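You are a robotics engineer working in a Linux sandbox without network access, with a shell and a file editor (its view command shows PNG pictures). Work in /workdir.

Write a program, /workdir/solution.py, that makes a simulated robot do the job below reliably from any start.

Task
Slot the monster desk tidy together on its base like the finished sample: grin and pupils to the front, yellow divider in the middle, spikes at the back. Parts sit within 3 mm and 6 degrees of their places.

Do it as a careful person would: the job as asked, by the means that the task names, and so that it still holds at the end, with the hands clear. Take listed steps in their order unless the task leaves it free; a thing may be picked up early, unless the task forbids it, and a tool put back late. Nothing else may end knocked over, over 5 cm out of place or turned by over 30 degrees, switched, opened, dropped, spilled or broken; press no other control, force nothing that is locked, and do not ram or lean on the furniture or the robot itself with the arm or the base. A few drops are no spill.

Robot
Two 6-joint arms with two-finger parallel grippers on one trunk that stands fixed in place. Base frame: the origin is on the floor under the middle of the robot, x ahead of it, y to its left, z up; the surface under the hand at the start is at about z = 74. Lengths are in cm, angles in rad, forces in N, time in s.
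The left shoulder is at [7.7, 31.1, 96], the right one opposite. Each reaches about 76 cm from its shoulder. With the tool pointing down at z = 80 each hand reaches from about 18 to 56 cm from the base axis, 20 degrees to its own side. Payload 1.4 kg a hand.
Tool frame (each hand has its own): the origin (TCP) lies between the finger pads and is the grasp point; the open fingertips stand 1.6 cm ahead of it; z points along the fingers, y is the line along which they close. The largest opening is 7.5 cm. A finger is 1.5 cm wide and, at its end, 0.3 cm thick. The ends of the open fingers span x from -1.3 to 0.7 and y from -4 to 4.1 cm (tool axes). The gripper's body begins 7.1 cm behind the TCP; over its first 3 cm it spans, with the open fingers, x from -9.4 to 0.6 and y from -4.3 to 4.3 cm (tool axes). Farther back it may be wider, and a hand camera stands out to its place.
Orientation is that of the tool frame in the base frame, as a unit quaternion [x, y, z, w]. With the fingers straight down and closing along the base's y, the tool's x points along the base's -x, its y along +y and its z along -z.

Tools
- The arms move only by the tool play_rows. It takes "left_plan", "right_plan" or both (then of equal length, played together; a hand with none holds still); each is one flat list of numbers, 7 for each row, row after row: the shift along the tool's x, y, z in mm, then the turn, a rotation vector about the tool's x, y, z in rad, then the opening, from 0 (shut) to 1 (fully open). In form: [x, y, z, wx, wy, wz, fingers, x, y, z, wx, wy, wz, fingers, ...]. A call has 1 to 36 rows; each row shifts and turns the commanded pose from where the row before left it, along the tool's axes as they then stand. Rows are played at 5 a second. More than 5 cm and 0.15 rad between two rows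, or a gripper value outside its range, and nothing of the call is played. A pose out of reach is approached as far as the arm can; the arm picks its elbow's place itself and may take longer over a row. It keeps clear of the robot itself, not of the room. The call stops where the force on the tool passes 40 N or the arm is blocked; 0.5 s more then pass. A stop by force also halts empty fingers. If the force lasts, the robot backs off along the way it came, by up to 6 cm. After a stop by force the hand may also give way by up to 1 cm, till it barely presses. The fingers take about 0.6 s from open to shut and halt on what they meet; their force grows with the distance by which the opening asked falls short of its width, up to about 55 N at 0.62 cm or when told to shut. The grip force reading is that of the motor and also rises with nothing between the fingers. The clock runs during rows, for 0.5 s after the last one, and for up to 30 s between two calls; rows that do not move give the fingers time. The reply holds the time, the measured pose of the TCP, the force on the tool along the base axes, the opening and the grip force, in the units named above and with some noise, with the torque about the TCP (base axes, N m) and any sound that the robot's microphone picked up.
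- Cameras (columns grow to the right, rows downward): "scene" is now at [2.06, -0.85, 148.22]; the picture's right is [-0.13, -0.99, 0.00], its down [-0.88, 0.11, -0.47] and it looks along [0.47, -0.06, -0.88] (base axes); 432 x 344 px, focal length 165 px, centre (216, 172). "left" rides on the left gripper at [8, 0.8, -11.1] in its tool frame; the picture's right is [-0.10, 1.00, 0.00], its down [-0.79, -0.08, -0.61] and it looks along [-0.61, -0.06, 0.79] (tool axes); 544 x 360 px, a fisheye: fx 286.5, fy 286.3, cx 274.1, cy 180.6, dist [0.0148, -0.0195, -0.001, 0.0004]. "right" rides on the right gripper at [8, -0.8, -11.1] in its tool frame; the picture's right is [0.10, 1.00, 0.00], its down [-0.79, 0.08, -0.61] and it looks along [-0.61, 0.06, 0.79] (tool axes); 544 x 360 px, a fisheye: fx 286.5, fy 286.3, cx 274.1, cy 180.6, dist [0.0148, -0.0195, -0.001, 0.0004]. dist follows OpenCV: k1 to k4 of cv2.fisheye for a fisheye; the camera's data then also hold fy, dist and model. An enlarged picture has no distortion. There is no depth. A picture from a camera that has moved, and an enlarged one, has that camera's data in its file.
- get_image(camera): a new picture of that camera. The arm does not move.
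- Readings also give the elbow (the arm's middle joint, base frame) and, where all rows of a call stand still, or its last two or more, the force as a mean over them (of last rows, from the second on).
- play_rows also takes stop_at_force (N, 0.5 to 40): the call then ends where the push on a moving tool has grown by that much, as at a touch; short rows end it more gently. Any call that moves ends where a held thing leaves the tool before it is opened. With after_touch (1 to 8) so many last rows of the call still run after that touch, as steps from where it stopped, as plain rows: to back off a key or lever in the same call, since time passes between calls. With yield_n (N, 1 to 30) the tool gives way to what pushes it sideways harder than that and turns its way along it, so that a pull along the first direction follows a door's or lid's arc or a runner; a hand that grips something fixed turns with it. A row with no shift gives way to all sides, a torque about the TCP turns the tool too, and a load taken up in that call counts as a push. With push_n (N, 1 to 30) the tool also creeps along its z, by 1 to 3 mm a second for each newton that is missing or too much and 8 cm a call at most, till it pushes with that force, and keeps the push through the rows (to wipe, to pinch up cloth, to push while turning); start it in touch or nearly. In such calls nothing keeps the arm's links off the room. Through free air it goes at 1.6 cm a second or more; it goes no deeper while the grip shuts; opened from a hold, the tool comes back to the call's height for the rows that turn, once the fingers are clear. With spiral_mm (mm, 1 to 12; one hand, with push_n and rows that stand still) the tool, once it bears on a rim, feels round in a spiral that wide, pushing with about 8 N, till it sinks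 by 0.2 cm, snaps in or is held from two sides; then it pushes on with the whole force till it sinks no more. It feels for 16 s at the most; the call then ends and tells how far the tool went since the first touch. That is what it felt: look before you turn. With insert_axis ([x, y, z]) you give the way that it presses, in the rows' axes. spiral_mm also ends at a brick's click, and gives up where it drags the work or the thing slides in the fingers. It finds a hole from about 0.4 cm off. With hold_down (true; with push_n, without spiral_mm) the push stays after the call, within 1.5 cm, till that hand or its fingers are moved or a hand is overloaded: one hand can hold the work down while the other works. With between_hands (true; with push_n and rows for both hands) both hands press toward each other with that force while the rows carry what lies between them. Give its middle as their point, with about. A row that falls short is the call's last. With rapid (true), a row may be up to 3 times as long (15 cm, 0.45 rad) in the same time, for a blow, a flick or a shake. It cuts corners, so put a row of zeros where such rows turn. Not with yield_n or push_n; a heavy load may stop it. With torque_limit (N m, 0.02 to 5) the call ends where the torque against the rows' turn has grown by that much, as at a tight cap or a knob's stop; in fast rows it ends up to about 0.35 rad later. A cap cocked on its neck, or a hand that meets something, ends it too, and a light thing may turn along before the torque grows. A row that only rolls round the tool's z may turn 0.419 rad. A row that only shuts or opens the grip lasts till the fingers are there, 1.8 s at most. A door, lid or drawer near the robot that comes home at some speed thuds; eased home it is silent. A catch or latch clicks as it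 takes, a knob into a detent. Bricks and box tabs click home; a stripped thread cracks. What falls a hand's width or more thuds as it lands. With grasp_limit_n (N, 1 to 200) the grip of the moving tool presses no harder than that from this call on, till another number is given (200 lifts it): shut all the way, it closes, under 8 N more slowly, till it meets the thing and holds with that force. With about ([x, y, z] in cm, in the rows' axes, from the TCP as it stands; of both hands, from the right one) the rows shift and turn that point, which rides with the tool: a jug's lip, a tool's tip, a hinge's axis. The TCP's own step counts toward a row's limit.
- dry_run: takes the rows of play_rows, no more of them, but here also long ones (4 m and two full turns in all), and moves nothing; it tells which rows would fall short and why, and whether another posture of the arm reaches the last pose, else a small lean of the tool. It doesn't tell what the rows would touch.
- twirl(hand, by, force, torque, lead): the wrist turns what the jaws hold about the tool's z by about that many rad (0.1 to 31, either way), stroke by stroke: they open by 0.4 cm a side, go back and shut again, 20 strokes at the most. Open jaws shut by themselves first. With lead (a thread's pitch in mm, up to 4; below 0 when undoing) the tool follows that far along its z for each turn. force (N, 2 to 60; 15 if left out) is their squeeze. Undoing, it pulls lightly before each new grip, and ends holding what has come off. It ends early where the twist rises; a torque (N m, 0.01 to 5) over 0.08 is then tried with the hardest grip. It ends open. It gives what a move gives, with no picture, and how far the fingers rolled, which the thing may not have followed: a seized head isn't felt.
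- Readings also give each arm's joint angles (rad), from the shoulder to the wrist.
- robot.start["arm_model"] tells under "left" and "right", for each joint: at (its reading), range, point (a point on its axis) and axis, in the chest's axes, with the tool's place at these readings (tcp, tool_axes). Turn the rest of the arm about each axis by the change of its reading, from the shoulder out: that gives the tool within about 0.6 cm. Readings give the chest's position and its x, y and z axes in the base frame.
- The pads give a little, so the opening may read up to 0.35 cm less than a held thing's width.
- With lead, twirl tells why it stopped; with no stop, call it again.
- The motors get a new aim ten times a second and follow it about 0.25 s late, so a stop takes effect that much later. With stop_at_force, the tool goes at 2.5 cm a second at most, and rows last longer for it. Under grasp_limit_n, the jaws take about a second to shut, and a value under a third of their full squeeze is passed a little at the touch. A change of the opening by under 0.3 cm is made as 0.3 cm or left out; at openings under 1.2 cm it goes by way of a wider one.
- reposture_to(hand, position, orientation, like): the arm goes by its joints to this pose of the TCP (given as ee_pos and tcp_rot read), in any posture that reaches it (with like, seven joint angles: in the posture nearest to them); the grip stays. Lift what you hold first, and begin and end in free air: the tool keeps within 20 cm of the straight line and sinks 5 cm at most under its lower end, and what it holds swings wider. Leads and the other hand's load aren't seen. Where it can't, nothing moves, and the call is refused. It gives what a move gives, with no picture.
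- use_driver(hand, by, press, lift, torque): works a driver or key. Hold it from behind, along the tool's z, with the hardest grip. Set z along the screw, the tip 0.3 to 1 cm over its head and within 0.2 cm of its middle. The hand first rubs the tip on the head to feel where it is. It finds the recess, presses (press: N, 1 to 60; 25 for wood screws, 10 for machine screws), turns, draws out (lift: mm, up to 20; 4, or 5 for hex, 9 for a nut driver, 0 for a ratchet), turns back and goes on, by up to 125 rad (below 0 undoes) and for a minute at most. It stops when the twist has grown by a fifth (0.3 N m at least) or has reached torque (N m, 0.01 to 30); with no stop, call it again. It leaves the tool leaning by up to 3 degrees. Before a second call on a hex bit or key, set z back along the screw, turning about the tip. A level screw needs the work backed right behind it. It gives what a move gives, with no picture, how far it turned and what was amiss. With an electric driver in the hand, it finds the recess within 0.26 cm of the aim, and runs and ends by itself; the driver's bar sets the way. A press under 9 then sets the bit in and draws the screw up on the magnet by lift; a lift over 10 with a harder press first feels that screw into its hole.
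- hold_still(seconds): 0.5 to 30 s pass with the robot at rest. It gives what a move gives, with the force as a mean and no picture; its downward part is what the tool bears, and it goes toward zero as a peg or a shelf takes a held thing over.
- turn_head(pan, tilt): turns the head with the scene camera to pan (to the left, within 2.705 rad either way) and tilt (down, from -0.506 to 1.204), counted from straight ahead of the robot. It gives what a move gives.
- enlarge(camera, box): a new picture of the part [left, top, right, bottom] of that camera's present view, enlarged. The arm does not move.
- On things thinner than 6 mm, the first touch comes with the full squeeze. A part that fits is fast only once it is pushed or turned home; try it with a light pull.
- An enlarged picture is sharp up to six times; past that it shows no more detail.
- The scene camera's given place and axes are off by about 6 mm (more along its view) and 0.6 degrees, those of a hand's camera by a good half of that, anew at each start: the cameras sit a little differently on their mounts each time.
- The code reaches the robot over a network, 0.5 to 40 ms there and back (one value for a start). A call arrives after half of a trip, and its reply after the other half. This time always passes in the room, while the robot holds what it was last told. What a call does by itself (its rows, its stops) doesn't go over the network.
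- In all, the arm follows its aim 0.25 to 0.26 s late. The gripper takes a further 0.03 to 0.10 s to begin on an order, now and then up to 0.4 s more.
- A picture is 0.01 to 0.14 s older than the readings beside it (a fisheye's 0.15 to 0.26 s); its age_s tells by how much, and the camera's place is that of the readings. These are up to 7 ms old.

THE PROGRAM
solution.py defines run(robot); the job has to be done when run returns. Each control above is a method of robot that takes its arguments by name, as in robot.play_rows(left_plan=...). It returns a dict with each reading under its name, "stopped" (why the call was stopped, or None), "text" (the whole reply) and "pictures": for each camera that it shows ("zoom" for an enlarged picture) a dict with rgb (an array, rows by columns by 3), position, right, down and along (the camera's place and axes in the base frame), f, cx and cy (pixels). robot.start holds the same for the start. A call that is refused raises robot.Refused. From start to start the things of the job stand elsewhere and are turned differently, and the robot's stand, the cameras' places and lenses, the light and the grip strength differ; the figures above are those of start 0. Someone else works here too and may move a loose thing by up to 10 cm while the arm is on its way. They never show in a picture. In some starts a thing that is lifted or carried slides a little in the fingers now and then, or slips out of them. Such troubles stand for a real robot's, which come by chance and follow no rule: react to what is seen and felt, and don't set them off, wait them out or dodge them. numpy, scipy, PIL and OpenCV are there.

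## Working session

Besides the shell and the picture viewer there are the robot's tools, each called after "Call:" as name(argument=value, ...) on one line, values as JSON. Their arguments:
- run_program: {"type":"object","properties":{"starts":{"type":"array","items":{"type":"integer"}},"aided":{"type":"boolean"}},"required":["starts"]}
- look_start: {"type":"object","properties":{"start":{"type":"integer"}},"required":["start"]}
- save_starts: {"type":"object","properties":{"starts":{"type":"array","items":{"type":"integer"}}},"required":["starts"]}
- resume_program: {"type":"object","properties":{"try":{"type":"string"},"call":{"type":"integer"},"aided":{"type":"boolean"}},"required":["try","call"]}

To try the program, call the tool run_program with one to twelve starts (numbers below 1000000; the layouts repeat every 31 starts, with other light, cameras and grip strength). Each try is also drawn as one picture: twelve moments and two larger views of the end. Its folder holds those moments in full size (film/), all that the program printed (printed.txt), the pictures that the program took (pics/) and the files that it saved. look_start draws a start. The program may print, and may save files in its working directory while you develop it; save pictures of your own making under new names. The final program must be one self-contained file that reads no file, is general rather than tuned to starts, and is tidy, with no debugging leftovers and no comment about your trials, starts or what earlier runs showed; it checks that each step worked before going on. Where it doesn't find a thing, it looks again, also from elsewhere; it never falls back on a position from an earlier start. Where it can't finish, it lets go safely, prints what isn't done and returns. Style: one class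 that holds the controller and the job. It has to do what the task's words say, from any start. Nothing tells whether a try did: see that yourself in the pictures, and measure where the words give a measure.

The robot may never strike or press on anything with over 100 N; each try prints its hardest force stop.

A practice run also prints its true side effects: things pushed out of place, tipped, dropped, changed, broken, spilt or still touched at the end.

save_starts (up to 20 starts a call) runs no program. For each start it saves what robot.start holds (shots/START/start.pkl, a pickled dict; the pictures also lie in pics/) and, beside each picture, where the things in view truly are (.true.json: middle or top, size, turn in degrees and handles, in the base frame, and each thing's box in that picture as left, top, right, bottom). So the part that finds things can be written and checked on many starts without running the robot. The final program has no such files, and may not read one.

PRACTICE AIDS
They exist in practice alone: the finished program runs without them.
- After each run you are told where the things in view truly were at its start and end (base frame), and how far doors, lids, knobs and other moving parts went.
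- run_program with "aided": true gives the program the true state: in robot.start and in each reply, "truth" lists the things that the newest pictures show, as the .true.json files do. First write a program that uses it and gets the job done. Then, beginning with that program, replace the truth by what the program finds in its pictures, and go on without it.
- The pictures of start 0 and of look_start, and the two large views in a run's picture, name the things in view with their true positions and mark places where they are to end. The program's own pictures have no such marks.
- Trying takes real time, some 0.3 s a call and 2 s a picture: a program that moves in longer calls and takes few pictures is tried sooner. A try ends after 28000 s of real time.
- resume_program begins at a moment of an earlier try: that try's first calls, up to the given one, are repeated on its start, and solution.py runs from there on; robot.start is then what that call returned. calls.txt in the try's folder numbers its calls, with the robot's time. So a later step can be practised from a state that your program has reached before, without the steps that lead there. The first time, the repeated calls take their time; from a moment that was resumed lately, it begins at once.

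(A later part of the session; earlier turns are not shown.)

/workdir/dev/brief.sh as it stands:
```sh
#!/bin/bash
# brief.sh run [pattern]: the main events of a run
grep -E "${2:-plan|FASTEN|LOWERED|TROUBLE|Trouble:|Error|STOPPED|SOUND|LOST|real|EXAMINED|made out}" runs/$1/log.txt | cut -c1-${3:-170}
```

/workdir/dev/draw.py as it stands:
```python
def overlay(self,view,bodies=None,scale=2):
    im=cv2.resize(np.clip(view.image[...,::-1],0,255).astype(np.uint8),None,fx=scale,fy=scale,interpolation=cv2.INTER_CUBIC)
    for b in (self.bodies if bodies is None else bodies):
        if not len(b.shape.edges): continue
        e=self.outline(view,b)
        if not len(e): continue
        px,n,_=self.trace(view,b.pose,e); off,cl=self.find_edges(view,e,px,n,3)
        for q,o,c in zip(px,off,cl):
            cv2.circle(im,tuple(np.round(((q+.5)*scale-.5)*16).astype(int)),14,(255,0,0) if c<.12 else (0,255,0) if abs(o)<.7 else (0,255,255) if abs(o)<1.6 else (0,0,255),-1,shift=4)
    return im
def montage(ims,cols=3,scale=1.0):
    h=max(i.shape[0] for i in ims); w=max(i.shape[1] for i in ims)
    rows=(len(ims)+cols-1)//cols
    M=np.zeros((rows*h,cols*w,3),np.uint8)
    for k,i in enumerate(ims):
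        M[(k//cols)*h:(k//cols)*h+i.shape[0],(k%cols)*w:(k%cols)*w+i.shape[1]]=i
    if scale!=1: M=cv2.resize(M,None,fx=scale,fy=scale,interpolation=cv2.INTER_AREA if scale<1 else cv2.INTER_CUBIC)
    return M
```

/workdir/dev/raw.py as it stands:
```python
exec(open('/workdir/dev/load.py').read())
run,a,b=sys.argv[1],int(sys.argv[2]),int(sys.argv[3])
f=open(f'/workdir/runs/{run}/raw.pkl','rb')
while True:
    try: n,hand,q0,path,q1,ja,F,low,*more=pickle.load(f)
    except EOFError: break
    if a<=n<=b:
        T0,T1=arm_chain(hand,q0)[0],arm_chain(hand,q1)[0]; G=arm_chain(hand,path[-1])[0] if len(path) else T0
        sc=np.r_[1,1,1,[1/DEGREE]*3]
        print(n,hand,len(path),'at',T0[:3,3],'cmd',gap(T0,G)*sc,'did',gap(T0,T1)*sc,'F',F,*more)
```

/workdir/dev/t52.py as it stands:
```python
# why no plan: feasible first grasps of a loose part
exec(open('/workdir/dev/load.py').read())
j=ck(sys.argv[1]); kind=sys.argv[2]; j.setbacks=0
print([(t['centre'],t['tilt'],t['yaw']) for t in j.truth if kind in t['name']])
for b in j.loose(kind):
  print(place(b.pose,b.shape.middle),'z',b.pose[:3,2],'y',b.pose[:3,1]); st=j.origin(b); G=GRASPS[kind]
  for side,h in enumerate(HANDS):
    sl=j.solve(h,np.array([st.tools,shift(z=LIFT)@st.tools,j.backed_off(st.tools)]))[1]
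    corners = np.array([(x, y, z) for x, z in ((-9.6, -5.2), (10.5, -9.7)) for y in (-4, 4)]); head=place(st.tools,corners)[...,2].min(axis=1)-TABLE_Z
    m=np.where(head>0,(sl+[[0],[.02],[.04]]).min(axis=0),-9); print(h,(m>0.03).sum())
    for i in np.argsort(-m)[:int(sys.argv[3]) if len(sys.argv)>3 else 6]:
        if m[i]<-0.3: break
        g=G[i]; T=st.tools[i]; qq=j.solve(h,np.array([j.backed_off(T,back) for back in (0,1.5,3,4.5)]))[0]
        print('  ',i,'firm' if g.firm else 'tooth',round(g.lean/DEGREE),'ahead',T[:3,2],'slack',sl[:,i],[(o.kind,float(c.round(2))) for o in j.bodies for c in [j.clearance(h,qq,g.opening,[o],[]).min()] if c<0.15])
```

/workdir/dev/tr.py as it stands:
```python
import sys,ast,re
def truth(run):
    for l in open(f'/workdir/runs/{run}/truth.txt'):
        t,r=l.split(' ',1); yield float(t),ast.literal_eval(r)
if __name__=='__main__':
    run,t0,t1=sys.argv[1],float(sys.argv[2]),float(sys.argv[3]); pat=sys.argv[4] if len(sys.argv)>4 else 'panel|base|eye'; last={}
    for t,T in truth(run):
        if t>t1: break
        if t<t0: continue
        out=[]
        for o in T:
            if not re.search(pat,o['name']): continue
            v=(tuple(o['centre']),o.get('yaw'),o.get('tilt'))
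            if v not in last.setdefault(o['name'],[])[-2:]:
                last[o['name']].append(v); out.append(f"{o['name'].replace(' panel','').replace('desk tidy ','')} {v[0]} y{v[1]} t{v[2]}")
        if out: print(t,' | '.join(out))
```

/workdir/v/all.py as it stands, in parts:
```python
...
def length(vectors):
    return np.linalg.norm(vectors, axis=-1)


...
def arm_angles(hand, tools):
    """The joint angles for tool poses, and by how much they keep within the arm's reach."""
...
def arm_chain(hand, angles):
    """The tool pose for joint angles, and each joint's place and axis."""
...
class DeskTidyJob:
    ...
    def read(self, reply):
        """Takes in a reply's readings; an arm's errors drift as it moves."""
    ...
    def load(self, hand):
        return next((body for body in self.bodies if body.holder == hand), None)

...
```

View /workdir/v/m.png

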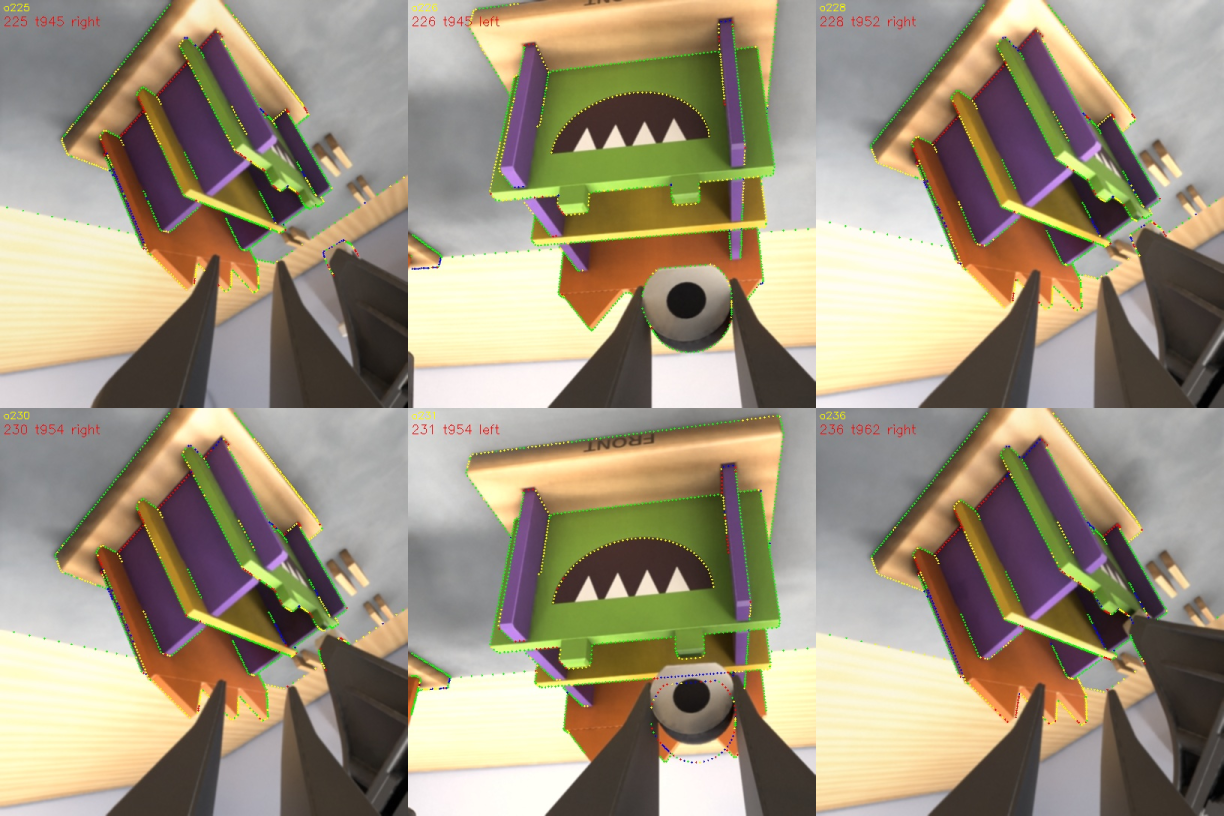

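```bash
cd /workdir; awk '$1>=1217 && $1<=1225' runs/046_start97/log.txt | sed -E 's/cam ([0-9.]+)mm ([0-9.]+)d/c\1/' | cut -c1-170 | tail -6; echo; dev/brief.sh 046_start110 "plan [dsfe]|TAKEN|TROUBLE|FASTEN|STOPPED|SOUND|PUT|put at|DROP|EXAMINED [dsf]" 140 | sed -E 's/ cpu.*//' | head -60
```

```text
1220.3 #798   off [ 0.2  1.7 15.   0.6 -0.2 -0.5] F [1.6, 0.3, 1.1] w 3.3
1223.1 #799 LOWERED 15.0mm F [0.6, -0.1, 1.0] now [ 0.2  1.9 15.1  0.5 -0.1 -0.4]
1224.6 #801     look 348 left c0.5 sid:83/0.46 sid:85/0.46 div:55/0.00 bas:95/0.71 spi:50/0.78 fac*:320/0.90 eye:52/0.25 d[-1.2 -7.5 11.5 -1.6 -0.7  2.3] 
1224.6 #802     look 349 left c0.1 sam:34/0.88 sid:49/0.84 sid:68/0.62 bas:123/0.69 spi:41/0.93 fac:320/0.90 eye:54/0.19  
1224.6 #803     look 350 right c0.3 sid:79/0.87 sid:81/0.85 div:81/0.94 bas:199/0.92 spi:132/0.95 fac:116/0.80 eye*:14/1.00 d[ 0.3 -0.1  0.2  0.1 -0.  -0.1] 
1224.6 #803 TROUBLE what should bear the eye is out of place

  74.1 #33 plan eye None [58.1 -7.  75. ] 1.73 left [-0.    0.61 -0.79  0.   -0.49  1.93] w 3.4 lean 0 insert
  74.1 #33 plan side None [45.2 24.5 74.9] 0.06 left [ 0.34  0.   -0.94 -2.07  0.    7.59] w 0.6 lean 0 insert
  74.1 #33 plan side None [45.3 39.1 74.9] 0.06 left [-0.34  0.   -0.94  2.07  0.    7.59] w 0.6 lean 0 insert
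  93.6 #46 DROPPED side 3.3
  96.7 #48 TROUBLE the side slipped out of the left hand
 123.5 #71 EXAMINED side [45.2 25.1 79.3] z [-0.01  0.    1.  ] y [-1.    0.01 -0.01] 
 123.5 #71 plan eye None [58.1 -7.  75. ] 1.57 left [-0.    0.61 -0.79  0.   -0.49  1.93] w 3.4 lean 0 insert
 123.5 #71 plan side None [45.3 39.1 74.9] 0.46 left [-0.5   0.   -0.87  2.1   0.    7.57] w 0.6 lean 0 insert
 123.5 #71 plan side None [45.2 25.1 75. ] 0.31 left [-0.34  0.   -0.94 -1.93  0.    7.59] w 0.6 lean 0 insert
 135.2 #79 TAKEN left 0.5 52.7 rise 3.08
 164.5 #108 FASTEN side [ 0.  -0.1  0.4  0.  -0.2  0.3]
 164.5 #108 plan eye None [58.2 -6.9 75. ] 1.39 right [-0.    0.61 -0.79  0.   -0.82  2.37] w 3.4 lean 0 insert
 164.5 #108 plan side None [45.3 39.1 74.9] 0.00 left [ 0.   0.  -1.   2.   0.   7.6] w 0.6 lean 0 insert
 186.8 #119 TAKEN left 0.5 51.9 rise 3.06
 221.3 #154 FASTEN side [ 0.2 -0.2  0.5  0.2 -0.2  0.1]
 221.3 #154 plan eye None [58.2 -6.9 75. ] 1.57 right [-0.    0.61 -0.79  0.   -0.82  2.37] w 3.4 lean 0 insert
 221.3 #154 plan divider None [61.2 24.4 74.9] 2.98 left [ 0.34  0.   -0.94 -2.07  0.    7.19] w 0.6 lean 7 insert
 253.9 #172 TAKEN left 0.5 51.6 rise 4.10
 257.8 #175 DROPPED divider 10
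 260.6 #177 TROUBLE the divider slipped out of the left hand
 303.6 #201 EXAMINED divider [67.6 20.5 75. ] z [ 0.99 -0.03 -0.16] y [0.16 0.   0.99] 
 303.6 #201 plan eye None [58.2 -6.9 75. ] 2.20 left [ 0.    0.71 -0.71  0.   -0.95  2.25] w 3.4 lean 0 insert
 303.6 #201 plan divider None [63.7 20.6 75.7] 10.08 left [ 0.   -0.77  0.64  5.97  1.41  0.87] w 1.3 lean 0 hand_over
 326.6 #216 TAKEN left 1.15 33.6 rise 3.66
 351.1 #230 TAKEN right 0.5 53.0 rise 0.02
 351.1 #230 plan divider right [28.4  6.6 97.9] 0.61 right [ 0.77  0.   -0.64 -0.15  0.    6.83] w 0.6 lean 0 insert
 397.3 #280 FASTEN divider [ 0.7 -0.3  0.5 -0.2 -0.   0. ]
 397.3 #280 plan eye None [58.2 -6.9 75. ] 1.54 right [-0.    0.61 -0.79  0.   -0.82  2.37] w 3.4 lean 0 insert
 397.3 #280 plan spiked None [57.9 40.  74.9] 0.25 left [ 0.5   0.   -0.87 -0.1   0.    8.87] w 0.6 lean 0 insert
 426.7 #294 TAKEN left 0.54 37.0 rise 3.54
 432.5 #297 DROPPED spiked 6
 435.4 #299 TROUBLE the left hand was stopped on its way
 442.0 #308 plan spiked left [23.5 38.1 92.5] 1.09 left [ 0.5   0.   -0.87 -0.1   0.    8.87] w 0.6 lean 0 insert
 460.0 #313 TROUBLE the left hand cannot reach its goal
 477.4 #323 plan spiked left [21.9 37.2 88.1] 7.01 left [ 0.34  0.   -0.94 -2.07  0.    9.32] w 0.6 lean 10 insert
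 484.5 #325 TROUBLE the left hand was stopped on its way
 490.0 #334 plan spiked left [19.3 36.9 89.8] 7.04 left [ 0.34  0.   -0.94 -2.07  0.    9.32] w 0.6 lean 10 insert
 498.2 #337 TROUBLE the left hand was stopped on its way
 502.4 #346 plan spiked left [20.1 36.8 88.5] 6.25 left [ 0.34  0.   -0.94 -2.07  0.    9.32] w 0.6 lean 10 insert
 511.0 #349 TROUBLE the left hand was stopped on its way
 515.8 #358 plan spiked left [19.9 36.4 88.9] 6.08 left [ 0.34  0.   -0.94 -2.07  0.    9.32] w 0.6 lean 10 insert
 523.9 #361 TROUBLE the left hand was stopped on its way
 528.5 #370 plan spiked left [20.1 36.6 88.9] 7.68 left [ 0.34  0.   -0.94 -2.07  0.    9.32] w 0.6 lean 10 insert
 536.1 #373 TROUBLE the left hand was stopped on its way
 540.7 #382 plan spiked left [20.4 36.8 88.7] 8.66 left [ 0.34  0.   -0.94 -2.07  0.    9.32] w 0.6 lean 10 hand_over
 575.1 #399 TAKEN right 0.52 53.4 rise -0.19
 575.1 #399 plan spiked right [37.7 -3.9 89.4] 5.20 right [-0.94  0.   -0.34  5.79  0.   10.17] w 0.6 lean 0 insert
 630.6 #448 FASTEN spiked [-0.7  0.6  0.1  0.1  0.1  0. ]
 630.6 #448 plan eye None [58.1 -6.9 75. ] 1.52 left [-0.    0.61 -0.79  0.   -0.82  2.37] w 3.4 lean 0 insert
 630.6 #448 plan face None [ 46.4 -10.6  74.9] 0.24 right [-0.64  0.   -0.77  0.13  0.    6.85] w 0.6 lean 0 insert
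 658.7 #462 TAKEN right 0.5 53.1 rise 3.60
 708.0 #518 FASTEN face [-0.5  0.  -0.   0.1 -0.  -0.2]
 708.0 #518 plan eye None [ 44.6 -35.4  74.8] 10.55 right [ 0.   -1.    0.    0.    1.35  1.3 ] w 3.4 lean 0 set_down
 708.0 #518 plan eye None [58.1 -6.9 75. ] 1.58 left [-0.    0.61 -0.79  0.   -0.82  2.37] w 3.4 lean 0 insert
 748.0 #533 TAKEN left 3.29 36.0 rise 3.76
 750.6 #536 DROPPED eye 5
 754.4 #538 TROUBLE the eye slipped out of the left hand
 790.0 #561 plan eye None [ 44.7 -35.4  74.8] 12.09 right [ 0.   -1.    0.    0.    1.35  1.3 ] w 3.4 lean 0 set_down
 790.0 #561 plan eye None [59.8 -0.3 77.9] inf
 832.1 #573 TAKEN right 3.29 36.9 rise 3.57
```

```bash
cd /workdir; python3 dev/raw.py 046_start110 295 338 | cut -c1-190; awk '$1>=435 && $1<=485' runs/046_start110/log.txt | grep -E "look.*(left|right)|STOP" | sed -E 's/cam ([0-9.]+)mm ([0-9.]+)d/c\1/' | cut -c1-170;  python3 dev/tr.py 046_start110 426 490 "spiked" | cut -c1-100
```

```text
296 left 9 at [56.87 40.13 87.98] cmd [ -3.2   -3.13   0.83 -14.46 -26.65  43.6 ] did [ -3.18  -3.12   0.93 -14.57 -26.4   43.11] F [-2.4, -0.8, -1.2]
297 left 2 at [53.69 37.01 88.91] cmd [-0.53 -1.41  0.09 -5.02 -6.62 13.15] did [-0.38 -1.25  0.18 -4.86 -6.73 13.31] F [1.2, 0.3, -0.5]
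298 left 0 at [53.31 35.76 89.09] cmd [0. 0. 0. 0. 0. 0.] did [-0.13 -0.06 -0.04 -0.02 -0.04  0.22] F [0.8, -0.3, -0.4]
299 left 0 at [53.18 35.7  89.05] cmd [0. 0. 0. 0. 0. 0.] did [0. 0. 0. 0. 0. 0.] F [1.7, -0.3, -0.5]
300 left 24 at [53.18 35.7  89.05] cmd [-34.98   3.26  11.15 -19.57   2.92  22.57] did [-34.75   3.41  11.15 -19.26   1.94  22.26] F [0.4, 1.2, -0.9]
310 left 25 at [ 18.43  39.11 100.2 ] cmd [ 36.36 -33.49  -1.36 -35.86  22.3   85.9 ] did [ 36.26 -33.21  -1.2  -35.99  21.89  86.15] F [-2.3, 0.6, -2.3]
311 right 30 at [ 19.27 -46.97 100.19] cmd [ 22.96  53.01  -2.32  25.26 -40.69 -30.1 ] did [ 23.09  52.76  -2.66  25.06 -40.47 -30.55] F [-0.9, -0.5, 0.4]
314 right 30 at [42.36  5.79 97.53] cmd [-23.63 -52.35   2.7  -25.35  41.71  29.71] did [-23.52 -52.29   2.96 -25.97  41.67  29.31] F [-0.1, -0.3, -0.1]
315 left 25 at [54.72  5.84 99.  ] cmd [-36.27  33.05   1.16  35.34 -22.02 -85.97] did [-35.99  32.77   1.11  34.45 -22.34 -85.65] F [0.0, 0.7, 0.4]
325 left 30 at [ 18.73  38.61 100.11] cmd [ 35.43 -29.32  -0.33 -25.34  16.88  88.1 ] did [ 26.03 -11.95   4.98 -19.42  -3.79  48.99] F [-1.2, -0.6, -2.0]
326 left 18 at [ 44.76  26.66 105.09] cmd [-26.64  12.25  -5.11  19.92   4.58 -49.08] did [-28.57  11.69  -3.41  17.29   7.58 -49.64] F [0.1, -1.8, -1.9]
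337 left 36 at [ 16.2   38.39 101.68] cmd [ 36.62 -29.82  -2.94 -15.35   9.14  88.73] did [ 10.12   2.5    8.14   5.49 -16.59   7.6 ] F [-0.5, -0.1, -0.4]
338 left 12 at [ 26.32  40.89 109.82] cmd [-8.65 -2.06 -9.93 -4.53 14.39 -8.15] did [-9.27 -2.52 -9.62 -5.52 15.83 -8.48] F [0.8, 0.2, 0.0]
 442.0 #309     look 107 left c1.5 sam:44/0.57 sid:84/1.00 spi*:109/0.74 fac:59/1.00 bas:232/0.99 eye:24/0.71 sid:108/0.99 div:136/0.51 d[-18.7  -0.4 -19.4   0.1   1.1  -
 460.0 #312     look 108 right c1.9 sam:349/0.91 sid:79/0.99 spi*:290/0.98 fac:120/0.91 bas:100/0.84 eye:75/0.88 sid:111/0.99 div:200/0.74 d[ 49.6   2.6 -12.7   1.9  -8.9
 460.0 #313     look 109 left c7.8 sam:84/0.88 sid:61/0.95 spi:207/0.86 fac:145/0.81 bas:225/0.86 eye:73/0.81 sid:101/0.95 div:89/0.81  
 477.4 #324     look 111 left c0.4 sid:86/1.00 spi*:127/0.71 bas:166/0.98 sid:13/0.92 div:105/0.78 d[ 0.1  0.2  0.4  0.  -0.1 -0.1] 
426.7 spiked (57.1, 40.0, 84.8) y-90.0 t0
431.2 spiked (54.7, 37.1, 86.2) y-48.0 t27
432.5 spiked (53.8, 36.8, 82.6) y-37.0 t18
434.0 spiked (53.7, 37.7, 82.5) y-33.0 t26
441.0 spiked (18.8, 37.8, 93.6) y-1.0 t22
452.4 spiked (54.6, 3.4, 92.1) y90.0 t9
460.0 spiked (54.6, 3.3, 92.1) y90.0 t9
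476.4 spiked (19.1, 37.2, 93.6) y0.0 t22
484.5 spiked (45.7, 25.2, 98.3) y55.0 t22
489.0 spiked (16.6, 37.0, 95.0) y1.0 t21
```

```bash
cd /workdir; cat > v/t.py <<'EOF'
exec(open('/workdir/dev/load.py').read())
f=open(f'/workdir/runs/{sys.argv[1]}/raw.pkl','rb'); R=[]
while True:
    try: R.append(pickle.load(f))
    except EOFError: break
for c in map(int,sys.argv[2:]):
  n,h,q0,path,q1,ja,F,low=[r for r in R if r[0]==c][0]
  print(c,q0,'->',q1,ja)
  T=arm_chain(h,path)[0]; k=length(path-q1).argmin()
  for i in sorted({0,3,6,max(k-2,0),k,min(k+2,len(path)-1),len(path)-1}): print('  ',i,path[i],T[i,:3,3],'slack',arm_angles(h,T[i])[1].round(2),'off',length(path[i]-q1).round(2))
EOF
python3 v/t.py 046_start110 325 326 337 349 361; sed -n '325,326p;336,338p' runs/046_start110/calls.txt
```

```text
325 [-0.48 -0.38  2.04  1.39  1.57 -0.42] -> [-0.08  0.41  1.08  1.45  1.37  0.86] [-0.084, 0.414, 0.0, 1.073, 1.452, 1.374, 0.864]
   0 [-0.46 -0.36  2.    1.4   1.56 -0.38] [ 19.53  38.44 100.53] slack 0.14 off 1.78
   3 [-0.42 -0.27  1.9   1.42  1.54 -0.25] [ 22.02  37.84 101.69] slack 0.12 off 1.59
   6 [-0.34 -0.1   1.69  1.45  1.5   0.02] [ 27.2   36.15 103.56] slack 0.08 off 1.19
   13 [-0.15  0.3   1.2   1.53  1.4   0.65] [ 39.37  29.53 105.53] slack 0.0 off 0.29
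   15 [-0.1   0.41  1.05  1.56  1.37  0.83] [ 42.55  27.   105.47] slack -0.02 off 0.11
   17 [-0.04  0.53  0.91  1.58  1.34  1.01] [ 45.48  24.24 105.12] slack -0.04 off 0.28
   29 [0.22 1.07 0.25 1.69 1.2  1.86] [54.16  9.29 99.78] slack -0.15 off 1.51
326 [-0.08  0.41  1.08  1.45  1.37  0.86] -> [-0.5  -0.4   2.    1.52  1.6  -0.45] [-0.504, -0.401, 0.0, 1.995, 1.524, 1.599, -0.454]
   0 [-0.1   0.38  1.11  1.45  1.38  0.82] [ 43.9   27.39 105.13] slack 0.09 off 1.8
   3 [-0.14  0.3   1.22  1.44  1.4   0.68] [ 41.21  29.48 105.15] slack 0.09 off 1.6
   6 [-0.23  0.12  1.42  1.43  1.45  0.4 ] [ 35.5   33.08 104.75] slack 0.11 off 1.2
   14 [-0.46 -0.34  1.98  1.4   1.57 -0.35] [ 19.92  38.62 100.77] slack 0.14 off 0.18
   16 [-0.49 -0.4   2.05  1.39  1.58 -0.44] [18.12 38.91 99.98] slack 0.14 off 0.14
   17 [-0.49 -0.4   2.05  1.39  1.58 -0.44] [18.12 38.91 99.98] slack 0.14 off 0.14
337 [-0.51 -0.4   1.99  1.52  1.6  -0.45] -> [-0.43 -0.18  1.5   1.5   1.59 -0.24] [-0.431, -0.182, 0.0, 1.497, 1.503, 1.59, -0.244]
   0 [-0.51 -0.39  1.96  1.52  1.6  -0.46] [ 16.83  38.75 102.32] slack 0.02 off 0.55
   3 [-0.51 -0.36  1.86  1.52  1.6  -0.46] [ 18.67  39.77 104.32] slack 0.02 off 0.46
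   6 [-0.51 -0.32  1.68  1.51  1.6  -0.46] [ 21.47  41.34 107.85] slack 0.03 off 0.32
   11 [-0.47 -0.24  1.55  1.52  1.59 -0.35] [ 24.23  41.28 109.63] slack 0.02 off 0.14
   13 [-0.43 -0.18  1.49  1.53  1.58 -0.25] [ 26.01  40.56 109.87] slack 0.01 off 0.03
   15 [-0.36 -0.05  1.37  1.55  1.55 -0.03] [ 29.64  38.8  110.15] slack -0.01 off 0.3
   35 [0.27 1.06 0.25 1.73 1.33 1.89] [52.82  8.57 98.74] slack -0.19 off 2.88
349 [-0.49 -0.39  2.05  1.45  1.59 -0.45] -> [-0.3   0.05  1.28  1.49  1.49  0.18] [-0.298, 0.056, 0.0, 1.281, 1.489, 1.492, 0.185]
   0 [-0.49 -0.39  2.02  1.46  1.59 -0.45] [ 17.54  38.69 100.88] slack 0.08 off 1.09
   3 [-0.5  -0.37  1.91  1.47  1.59 -0.46] [ 18.89  39.62 102.99] slack 0.07 off 1.02
   6 [-0.51 -0.34  1.71  1.5   1.6  -0.49] [ 21.15  41.27 107.4 ] slack 0.04 off 0.92
   15 [-0.38 -0.08  1.4   1.54  1.53 -0.07] [ 29.11  38.81 109.95] slack -0.0 off 0.33
   17 [-0.31  0.05  1.27  1.55  1.49  0.13] [ 32.89  36.74 110.08] slack -0.02 off 0.09
   19 [-0.25  0.17  1.15  1.57  1.46  0.34] [ 36.61  34.29 109.93] slack -0.03 off 0.26
   36 [0.23 1.08 0.24 1.68 1.2  1.85] [54.2   8.6  99.63] slack -0.14 off 2.31
361 [-0.49 -0.41  2.03  1.47  1.58 -0.45] -> [-0.29  0.06  1.33  1.49  1.49  0.2 ] [-0.288, 0.056, 0.0, 1.33, 1.491, 1.487, 0.199]
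   0 [-0.49 -0.4   2.    1.48  1.58 -0.45] [ 17.44  38.44 101.44] slack 0.06 off 1.06
   3 [-0.49 -0.38  1.9   1.49  1.58 -0.45] [ 18.9   39.23 103.42] slack 0.05 off 0.99
   6 [-0.49 -0.34  1.77  1.5   1.58 -0.44] [ 20.66  40.17 106.14] slack 0.03 off 0.9
   14 [-0.37 -0.09  1.47  1.54  1.51 -0.05] [ 28.33  37.76 108.42] slack 0.0 off 0.33
   16 [-0.3   0.03  1.34  1.55  1.48  0.15] [ 32.08  35.89 108.8 ] slack -0.01 off 0.08
   18 [-0.24  0.16  1.21  1.57  1.45  0.35] [ 35.79  33.65 108.88] slack -0.03 off 0.24
   35 [0.23 1.08 0.23 1.68 1.2  1.85] [54.29  8.45 99.52] slack -0.13 off 2.32
325 484.5 s play_rows
326 489.0 s play_rows
336 497.4 s play_rows
337 498.2 s play_rows
338 501.4 s play_rows
```

```bash
cd /workdir; for r in 046_start110 046_start2001; do c=$(grep "no eye can" runs/$r/log.txt | head -1 | awk '{print $2}' | tr -d '#'); ls runs/$r/ck$c.pkl; python3 dev/t52.py $r/ck$c eye 7 | cut -c1-170; done; dev/brief.sh 046_start2001 "plan eye|TAKEN|TROUBLE|PUT|put at|DROP|EXAMINED e" 140 | sed -E 's/ cpu.*//' | head -22
```

```text
runs/046_start110/ck665.pkl
[([59.3, -0.9, 76.4], 148, 73.0), ([46.7, 9.7, 85.8], 0, -90.0)]
[59.73 -0.9  76.56] z [-0.17 -0.49 -0.85] y [ 0.94 -0.33  0.  ]
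left 7
   166 firm 0 ahead [ 0.55 -0.58 -0.6 ] slack [0.97 0.96 1.18] [('spiked', -0.97), ('face', -1.8), ('board', -0.02), ('eye', -1.48), ('side', -0.23), ('divider', -0.85)]
   168 firm 0 ahead [ 0.55 -0.58 -0.6 ] slack [0.93 0.92 1.18] [('spiked', -1.27), ('face', -2.1), ('base', -0.03), ('board', -0.35), ('eye', -1.65), ('side', -0.28), ('d
   172 firm 0 ahead [ 0.44 -0.59 -0.67] slack [0.69 0.67 0.89] [('side', 0.04), ('spiked', -0.67), ('face', -2.63), ('board', 0.02), ('eye', -2.08), ('side', -0.29), ('di
   174 firm 0 ahead [ 0.44 -0.59 -0.67] slack [0.66 0.64 0.86] [('spiked', -1.02), ('face', -2.88), ('board', -0.35), ('eye', -2.04), ('side', -0.24), ('divider', -1.37)]
   178 firm 0 ahead [ 0.32 -0.59 -0.74] slack [0.39 0.36 0.52] [('side', -0.59), ('spiked', -0.42), ('face', -2.8), ('board', 0.06), ('eye', -3.25), ('side', -0.29), ('di
   180 firm 0 ahead [ 0.32 -0.59 -0.74] slack [0.36 0.33 0.5 ] [('side', -0.27), ('spiked', -0.93), ('face', -2.62), ('board', -0.34), ('eye', -3.43), ('side', -0.25), ('
   184 firm 0 ahead [ 0.2  -0.58 -0.79] slack [0.06 0.02 0.14] [('side', -0.23), ('spiked', -1.42), ('face', -1.49), ('board', 0.12), ('eye', -2.06), ('divider', -0.87)]
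right 3
   135 firm 0 ahead [ 0.26  0.73 -0.63] slack [0.48 0.46 0.61] [('sample', -1.15)]
   141 firm 0 ahead [ 0.23  0.65 -0.72] slack [0.27 0.24 0.38] [('sample', -0.57)]
   147 firm 0 ahead [ 0.2   0.56 -0.81] slack [0.05 0.01 0.13] [('spiked', 0.14), ('side', -0.21)]
   153 firm 0 ahead [ 0.16  0.45 -0.88] slack [-0.18 -0.22 -0.13] [('spiked', -0.27), ('base', 0.01), ('side', -0.2), ('eye', -0.14)]
   158 firm 0 ahead [ 0.12  0.34 -0.93] slack [-0.27 -0.27 -0.25] []
   152 firm 0 ahead [ 0.16  0.45 -0.88] slack [-0.27 -0.27 -0.25] []
   164 firm 0 ahead [ 0.08  0.22 -0.97] slack [-0.27 -0.27 -0.26] []
runs/046_start2001/ck693.pkl
[([59.4, -1.4, 75.7], 90, 126.0), ([46.7, 9.9, 85.8], 0, -90.0)]
[60.05 -2.26 75.74] z [ 0.82  0.57 -0.05] y [0.05 0.02 1.  ]
left 0
   239 firm 0 ahead [ 0.55  0.39 -0.74] slack [-0.23 -0.23 -0.23] [('stand', -0.03), ('base', -0.67), ('board', -0.37), ('side', 0.06), ('divider', -0.08), ('spiked', -0.
   234 firm 0 ahead [ 0.62  0.44 -0.65] slack [-0.23 -0.26 -0.25] [('stand', -2.44), ('base', -0.64), ('board', -0.44), ('side', -0.29), ('divider', -0.16), ('spiked', -0
   232 firm 0 ahead [ 0.62  0.44 -0.65] slack [-0.23 -0.26 -0.25] [('stand', -2.1), ('base', -0.65), ('board', -0.1), ('side', -0.28), ('divider', -0.15), ('spiked', -0.3
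   245 firm 0 ahead [ 0.46  0.33 -0.82] slack [-0.26 -0.27 -0.27] [('base', -0.68), ('side', -0.3), ('divider', -0.15), ('spiked', -0.25), ('eye', -0.72)]
   247 firm 0 ahead [ 0.46  0.33 -0.82] slack [-0.27 -0.27 -0.27] [('base', -0.67), ('board', -0.09), ('side', -0.27), ('divider', -0.26), ('spiked', -0.3), ('eye', -0.76
right 6
   232 firm 0 ahead [ 0.62  0.44 -0.65] slack [0.9  0.89 1.14] [('stand', -2.02), ('base', -0.05), ('board', -0.02), ('side', 0.04), ('spiked', -0.25)]
   234 firm 0 ahead [ 0.62  0.44 -0.65] slack [0.86 0.85 1.1 ] [('stand', -2.38), ('base', -0.32), ('board', -0.38), ('side', -0.2), ('spiked', -0.29)]
   238 firm 0 ahead [ 0.55  0.39 -0.74] slack [0.63 0.6  0.82] [('stand', -0.02), ('base', -0.07), ('side', -0.18), ('spiked', -0.25)]
   240 firm 0 ahead [ 0.55  0.39 -0.74] slack [0.59 0.57 0.79] [('stand', -0.43), ('base', -0.28), ('board', -0.18), ('side', -0.2), ('spiked', -0.24)]
   244 firm 0 ahead [ 0.46  0.33 -0.82] slack [0.33 0.29 0.47] [('base', -0.11), ('side', -0.27), ('spiked', -0.29)]
   246 firm 0 ahead [ 0.46  0.33 -0.82] slack [0.3  0.27 0.44] [('base', -0.28), ('board', -0.18), ('side', -0.25), ('spiked', -0.28)]
   250 firm 0 ahead [ 0.37  0.27 -0.89] slack [ 0.02 -0.03  0.1 ] [('base', -0.14), ('side', -0.19), ('spiked', -0.28)]
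  57.0 #22 EXAMINED eye [ 45.4 -37.2  74.8] z [ 0.59 -0.81  0.01] y [ 0.   -0.01 -1.  ] FORGOTTEN
  71.2 #27 EXAMINED eye [58.2 -7.6 76.6] z [-0.03  0.02  1.  ] y [ 0.95 -0.31  0.03] 
  91.6 #33 EXAMINED eye [62.5 45.9 76. ] z [-0.08 -0.98  0.2 ] y [-1.    0.07 -0.03] 
  98.5 #42 plan eye None [58.2 -7.7 75. ] 1.48 left [-0.    0.61 -0.79  0.   -0.49  1.93] w 3.4 lean 0 insert
  98.5 #42 plan eye None [62.6 47.3 75.7] 4.47 left [-0.5   0.   -0.87  0.45  0.    2.08] w 1.6 lean 0 set_down
 120.9 #53 DROPPED side 3
 123.8 #55 TROUBLE the side slipped out of the left hand
 153.8 #78 plan eye None [58.2 -7.7 75. ] 2.61 right [-0.    0.61 -0.79  0.   -0.49  1.93] w 3.4 lean 0 insert
 153.8 #78 plan eye None [62.6 47.3 75.7] 5.30 left [-0.5   0.   -0.87  0.45  0.    2.08] w 1.6 lean 0 set_down
 175.0 #92 TAKEN left 0.49 53.1 rise 3.73
 209.3 #130 plan eye None [58.3 -7.7 75. ] inf
 209.3 #130 PUT AWAY eye
 249.8 #145 TAKEN left 1.55 51.5 rise 3.08
 254.9 #148 DROPPED eye 12
 258.1 #150 TROUBLE the eye slipped out of the left hand
 277.6 #171 EXAMINED eye [ 36.2 -38.7  75. ] z [ 0.43 -0.9   0.05] y [-0.05  0.03  1.  ] 
 277.6 #171 plan eye None [62.6 47.3 75.7] 5.84 left [-0.61  0.   -0.79  0.55  0.    2.01] w 1.6 lean 0 set_down
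 306.1 #184 TAKEN left 0.49 53.4 rise 3.08
 337.9 #216 plan eye None [62.6 47.3 75.7] 4.47 left [-0.5   0.   -0.87  0.45  0.    2.08] w 1.6 lean 0 set_down
 372.4 #231 TAKEN left 0.49 52.6 rise 4.03
 376.8 #234 DROPPED divider 10
 379.6 #236 TROUBLE the divider slipped out of the left hand
```

```bash
cd /workdir && ls && wc -l src/*.py solution.py && cmp solution.py bak/solution_044_8of8.py
```

```text
bak
dev
montage.py
pics
runs
shots
solution.py
src
start0
tab.py
tab2.py
v
   481 src/10_head.py
   141 src/20_class.py
   265 src/30_vision.py
   291 src/40_survey.py
   267 src/50_motion.py
   214 src/60_plan.py
   359 src/70_job.py
     4 src/90_tail.py
  2022 solution.py
  4044 total
```

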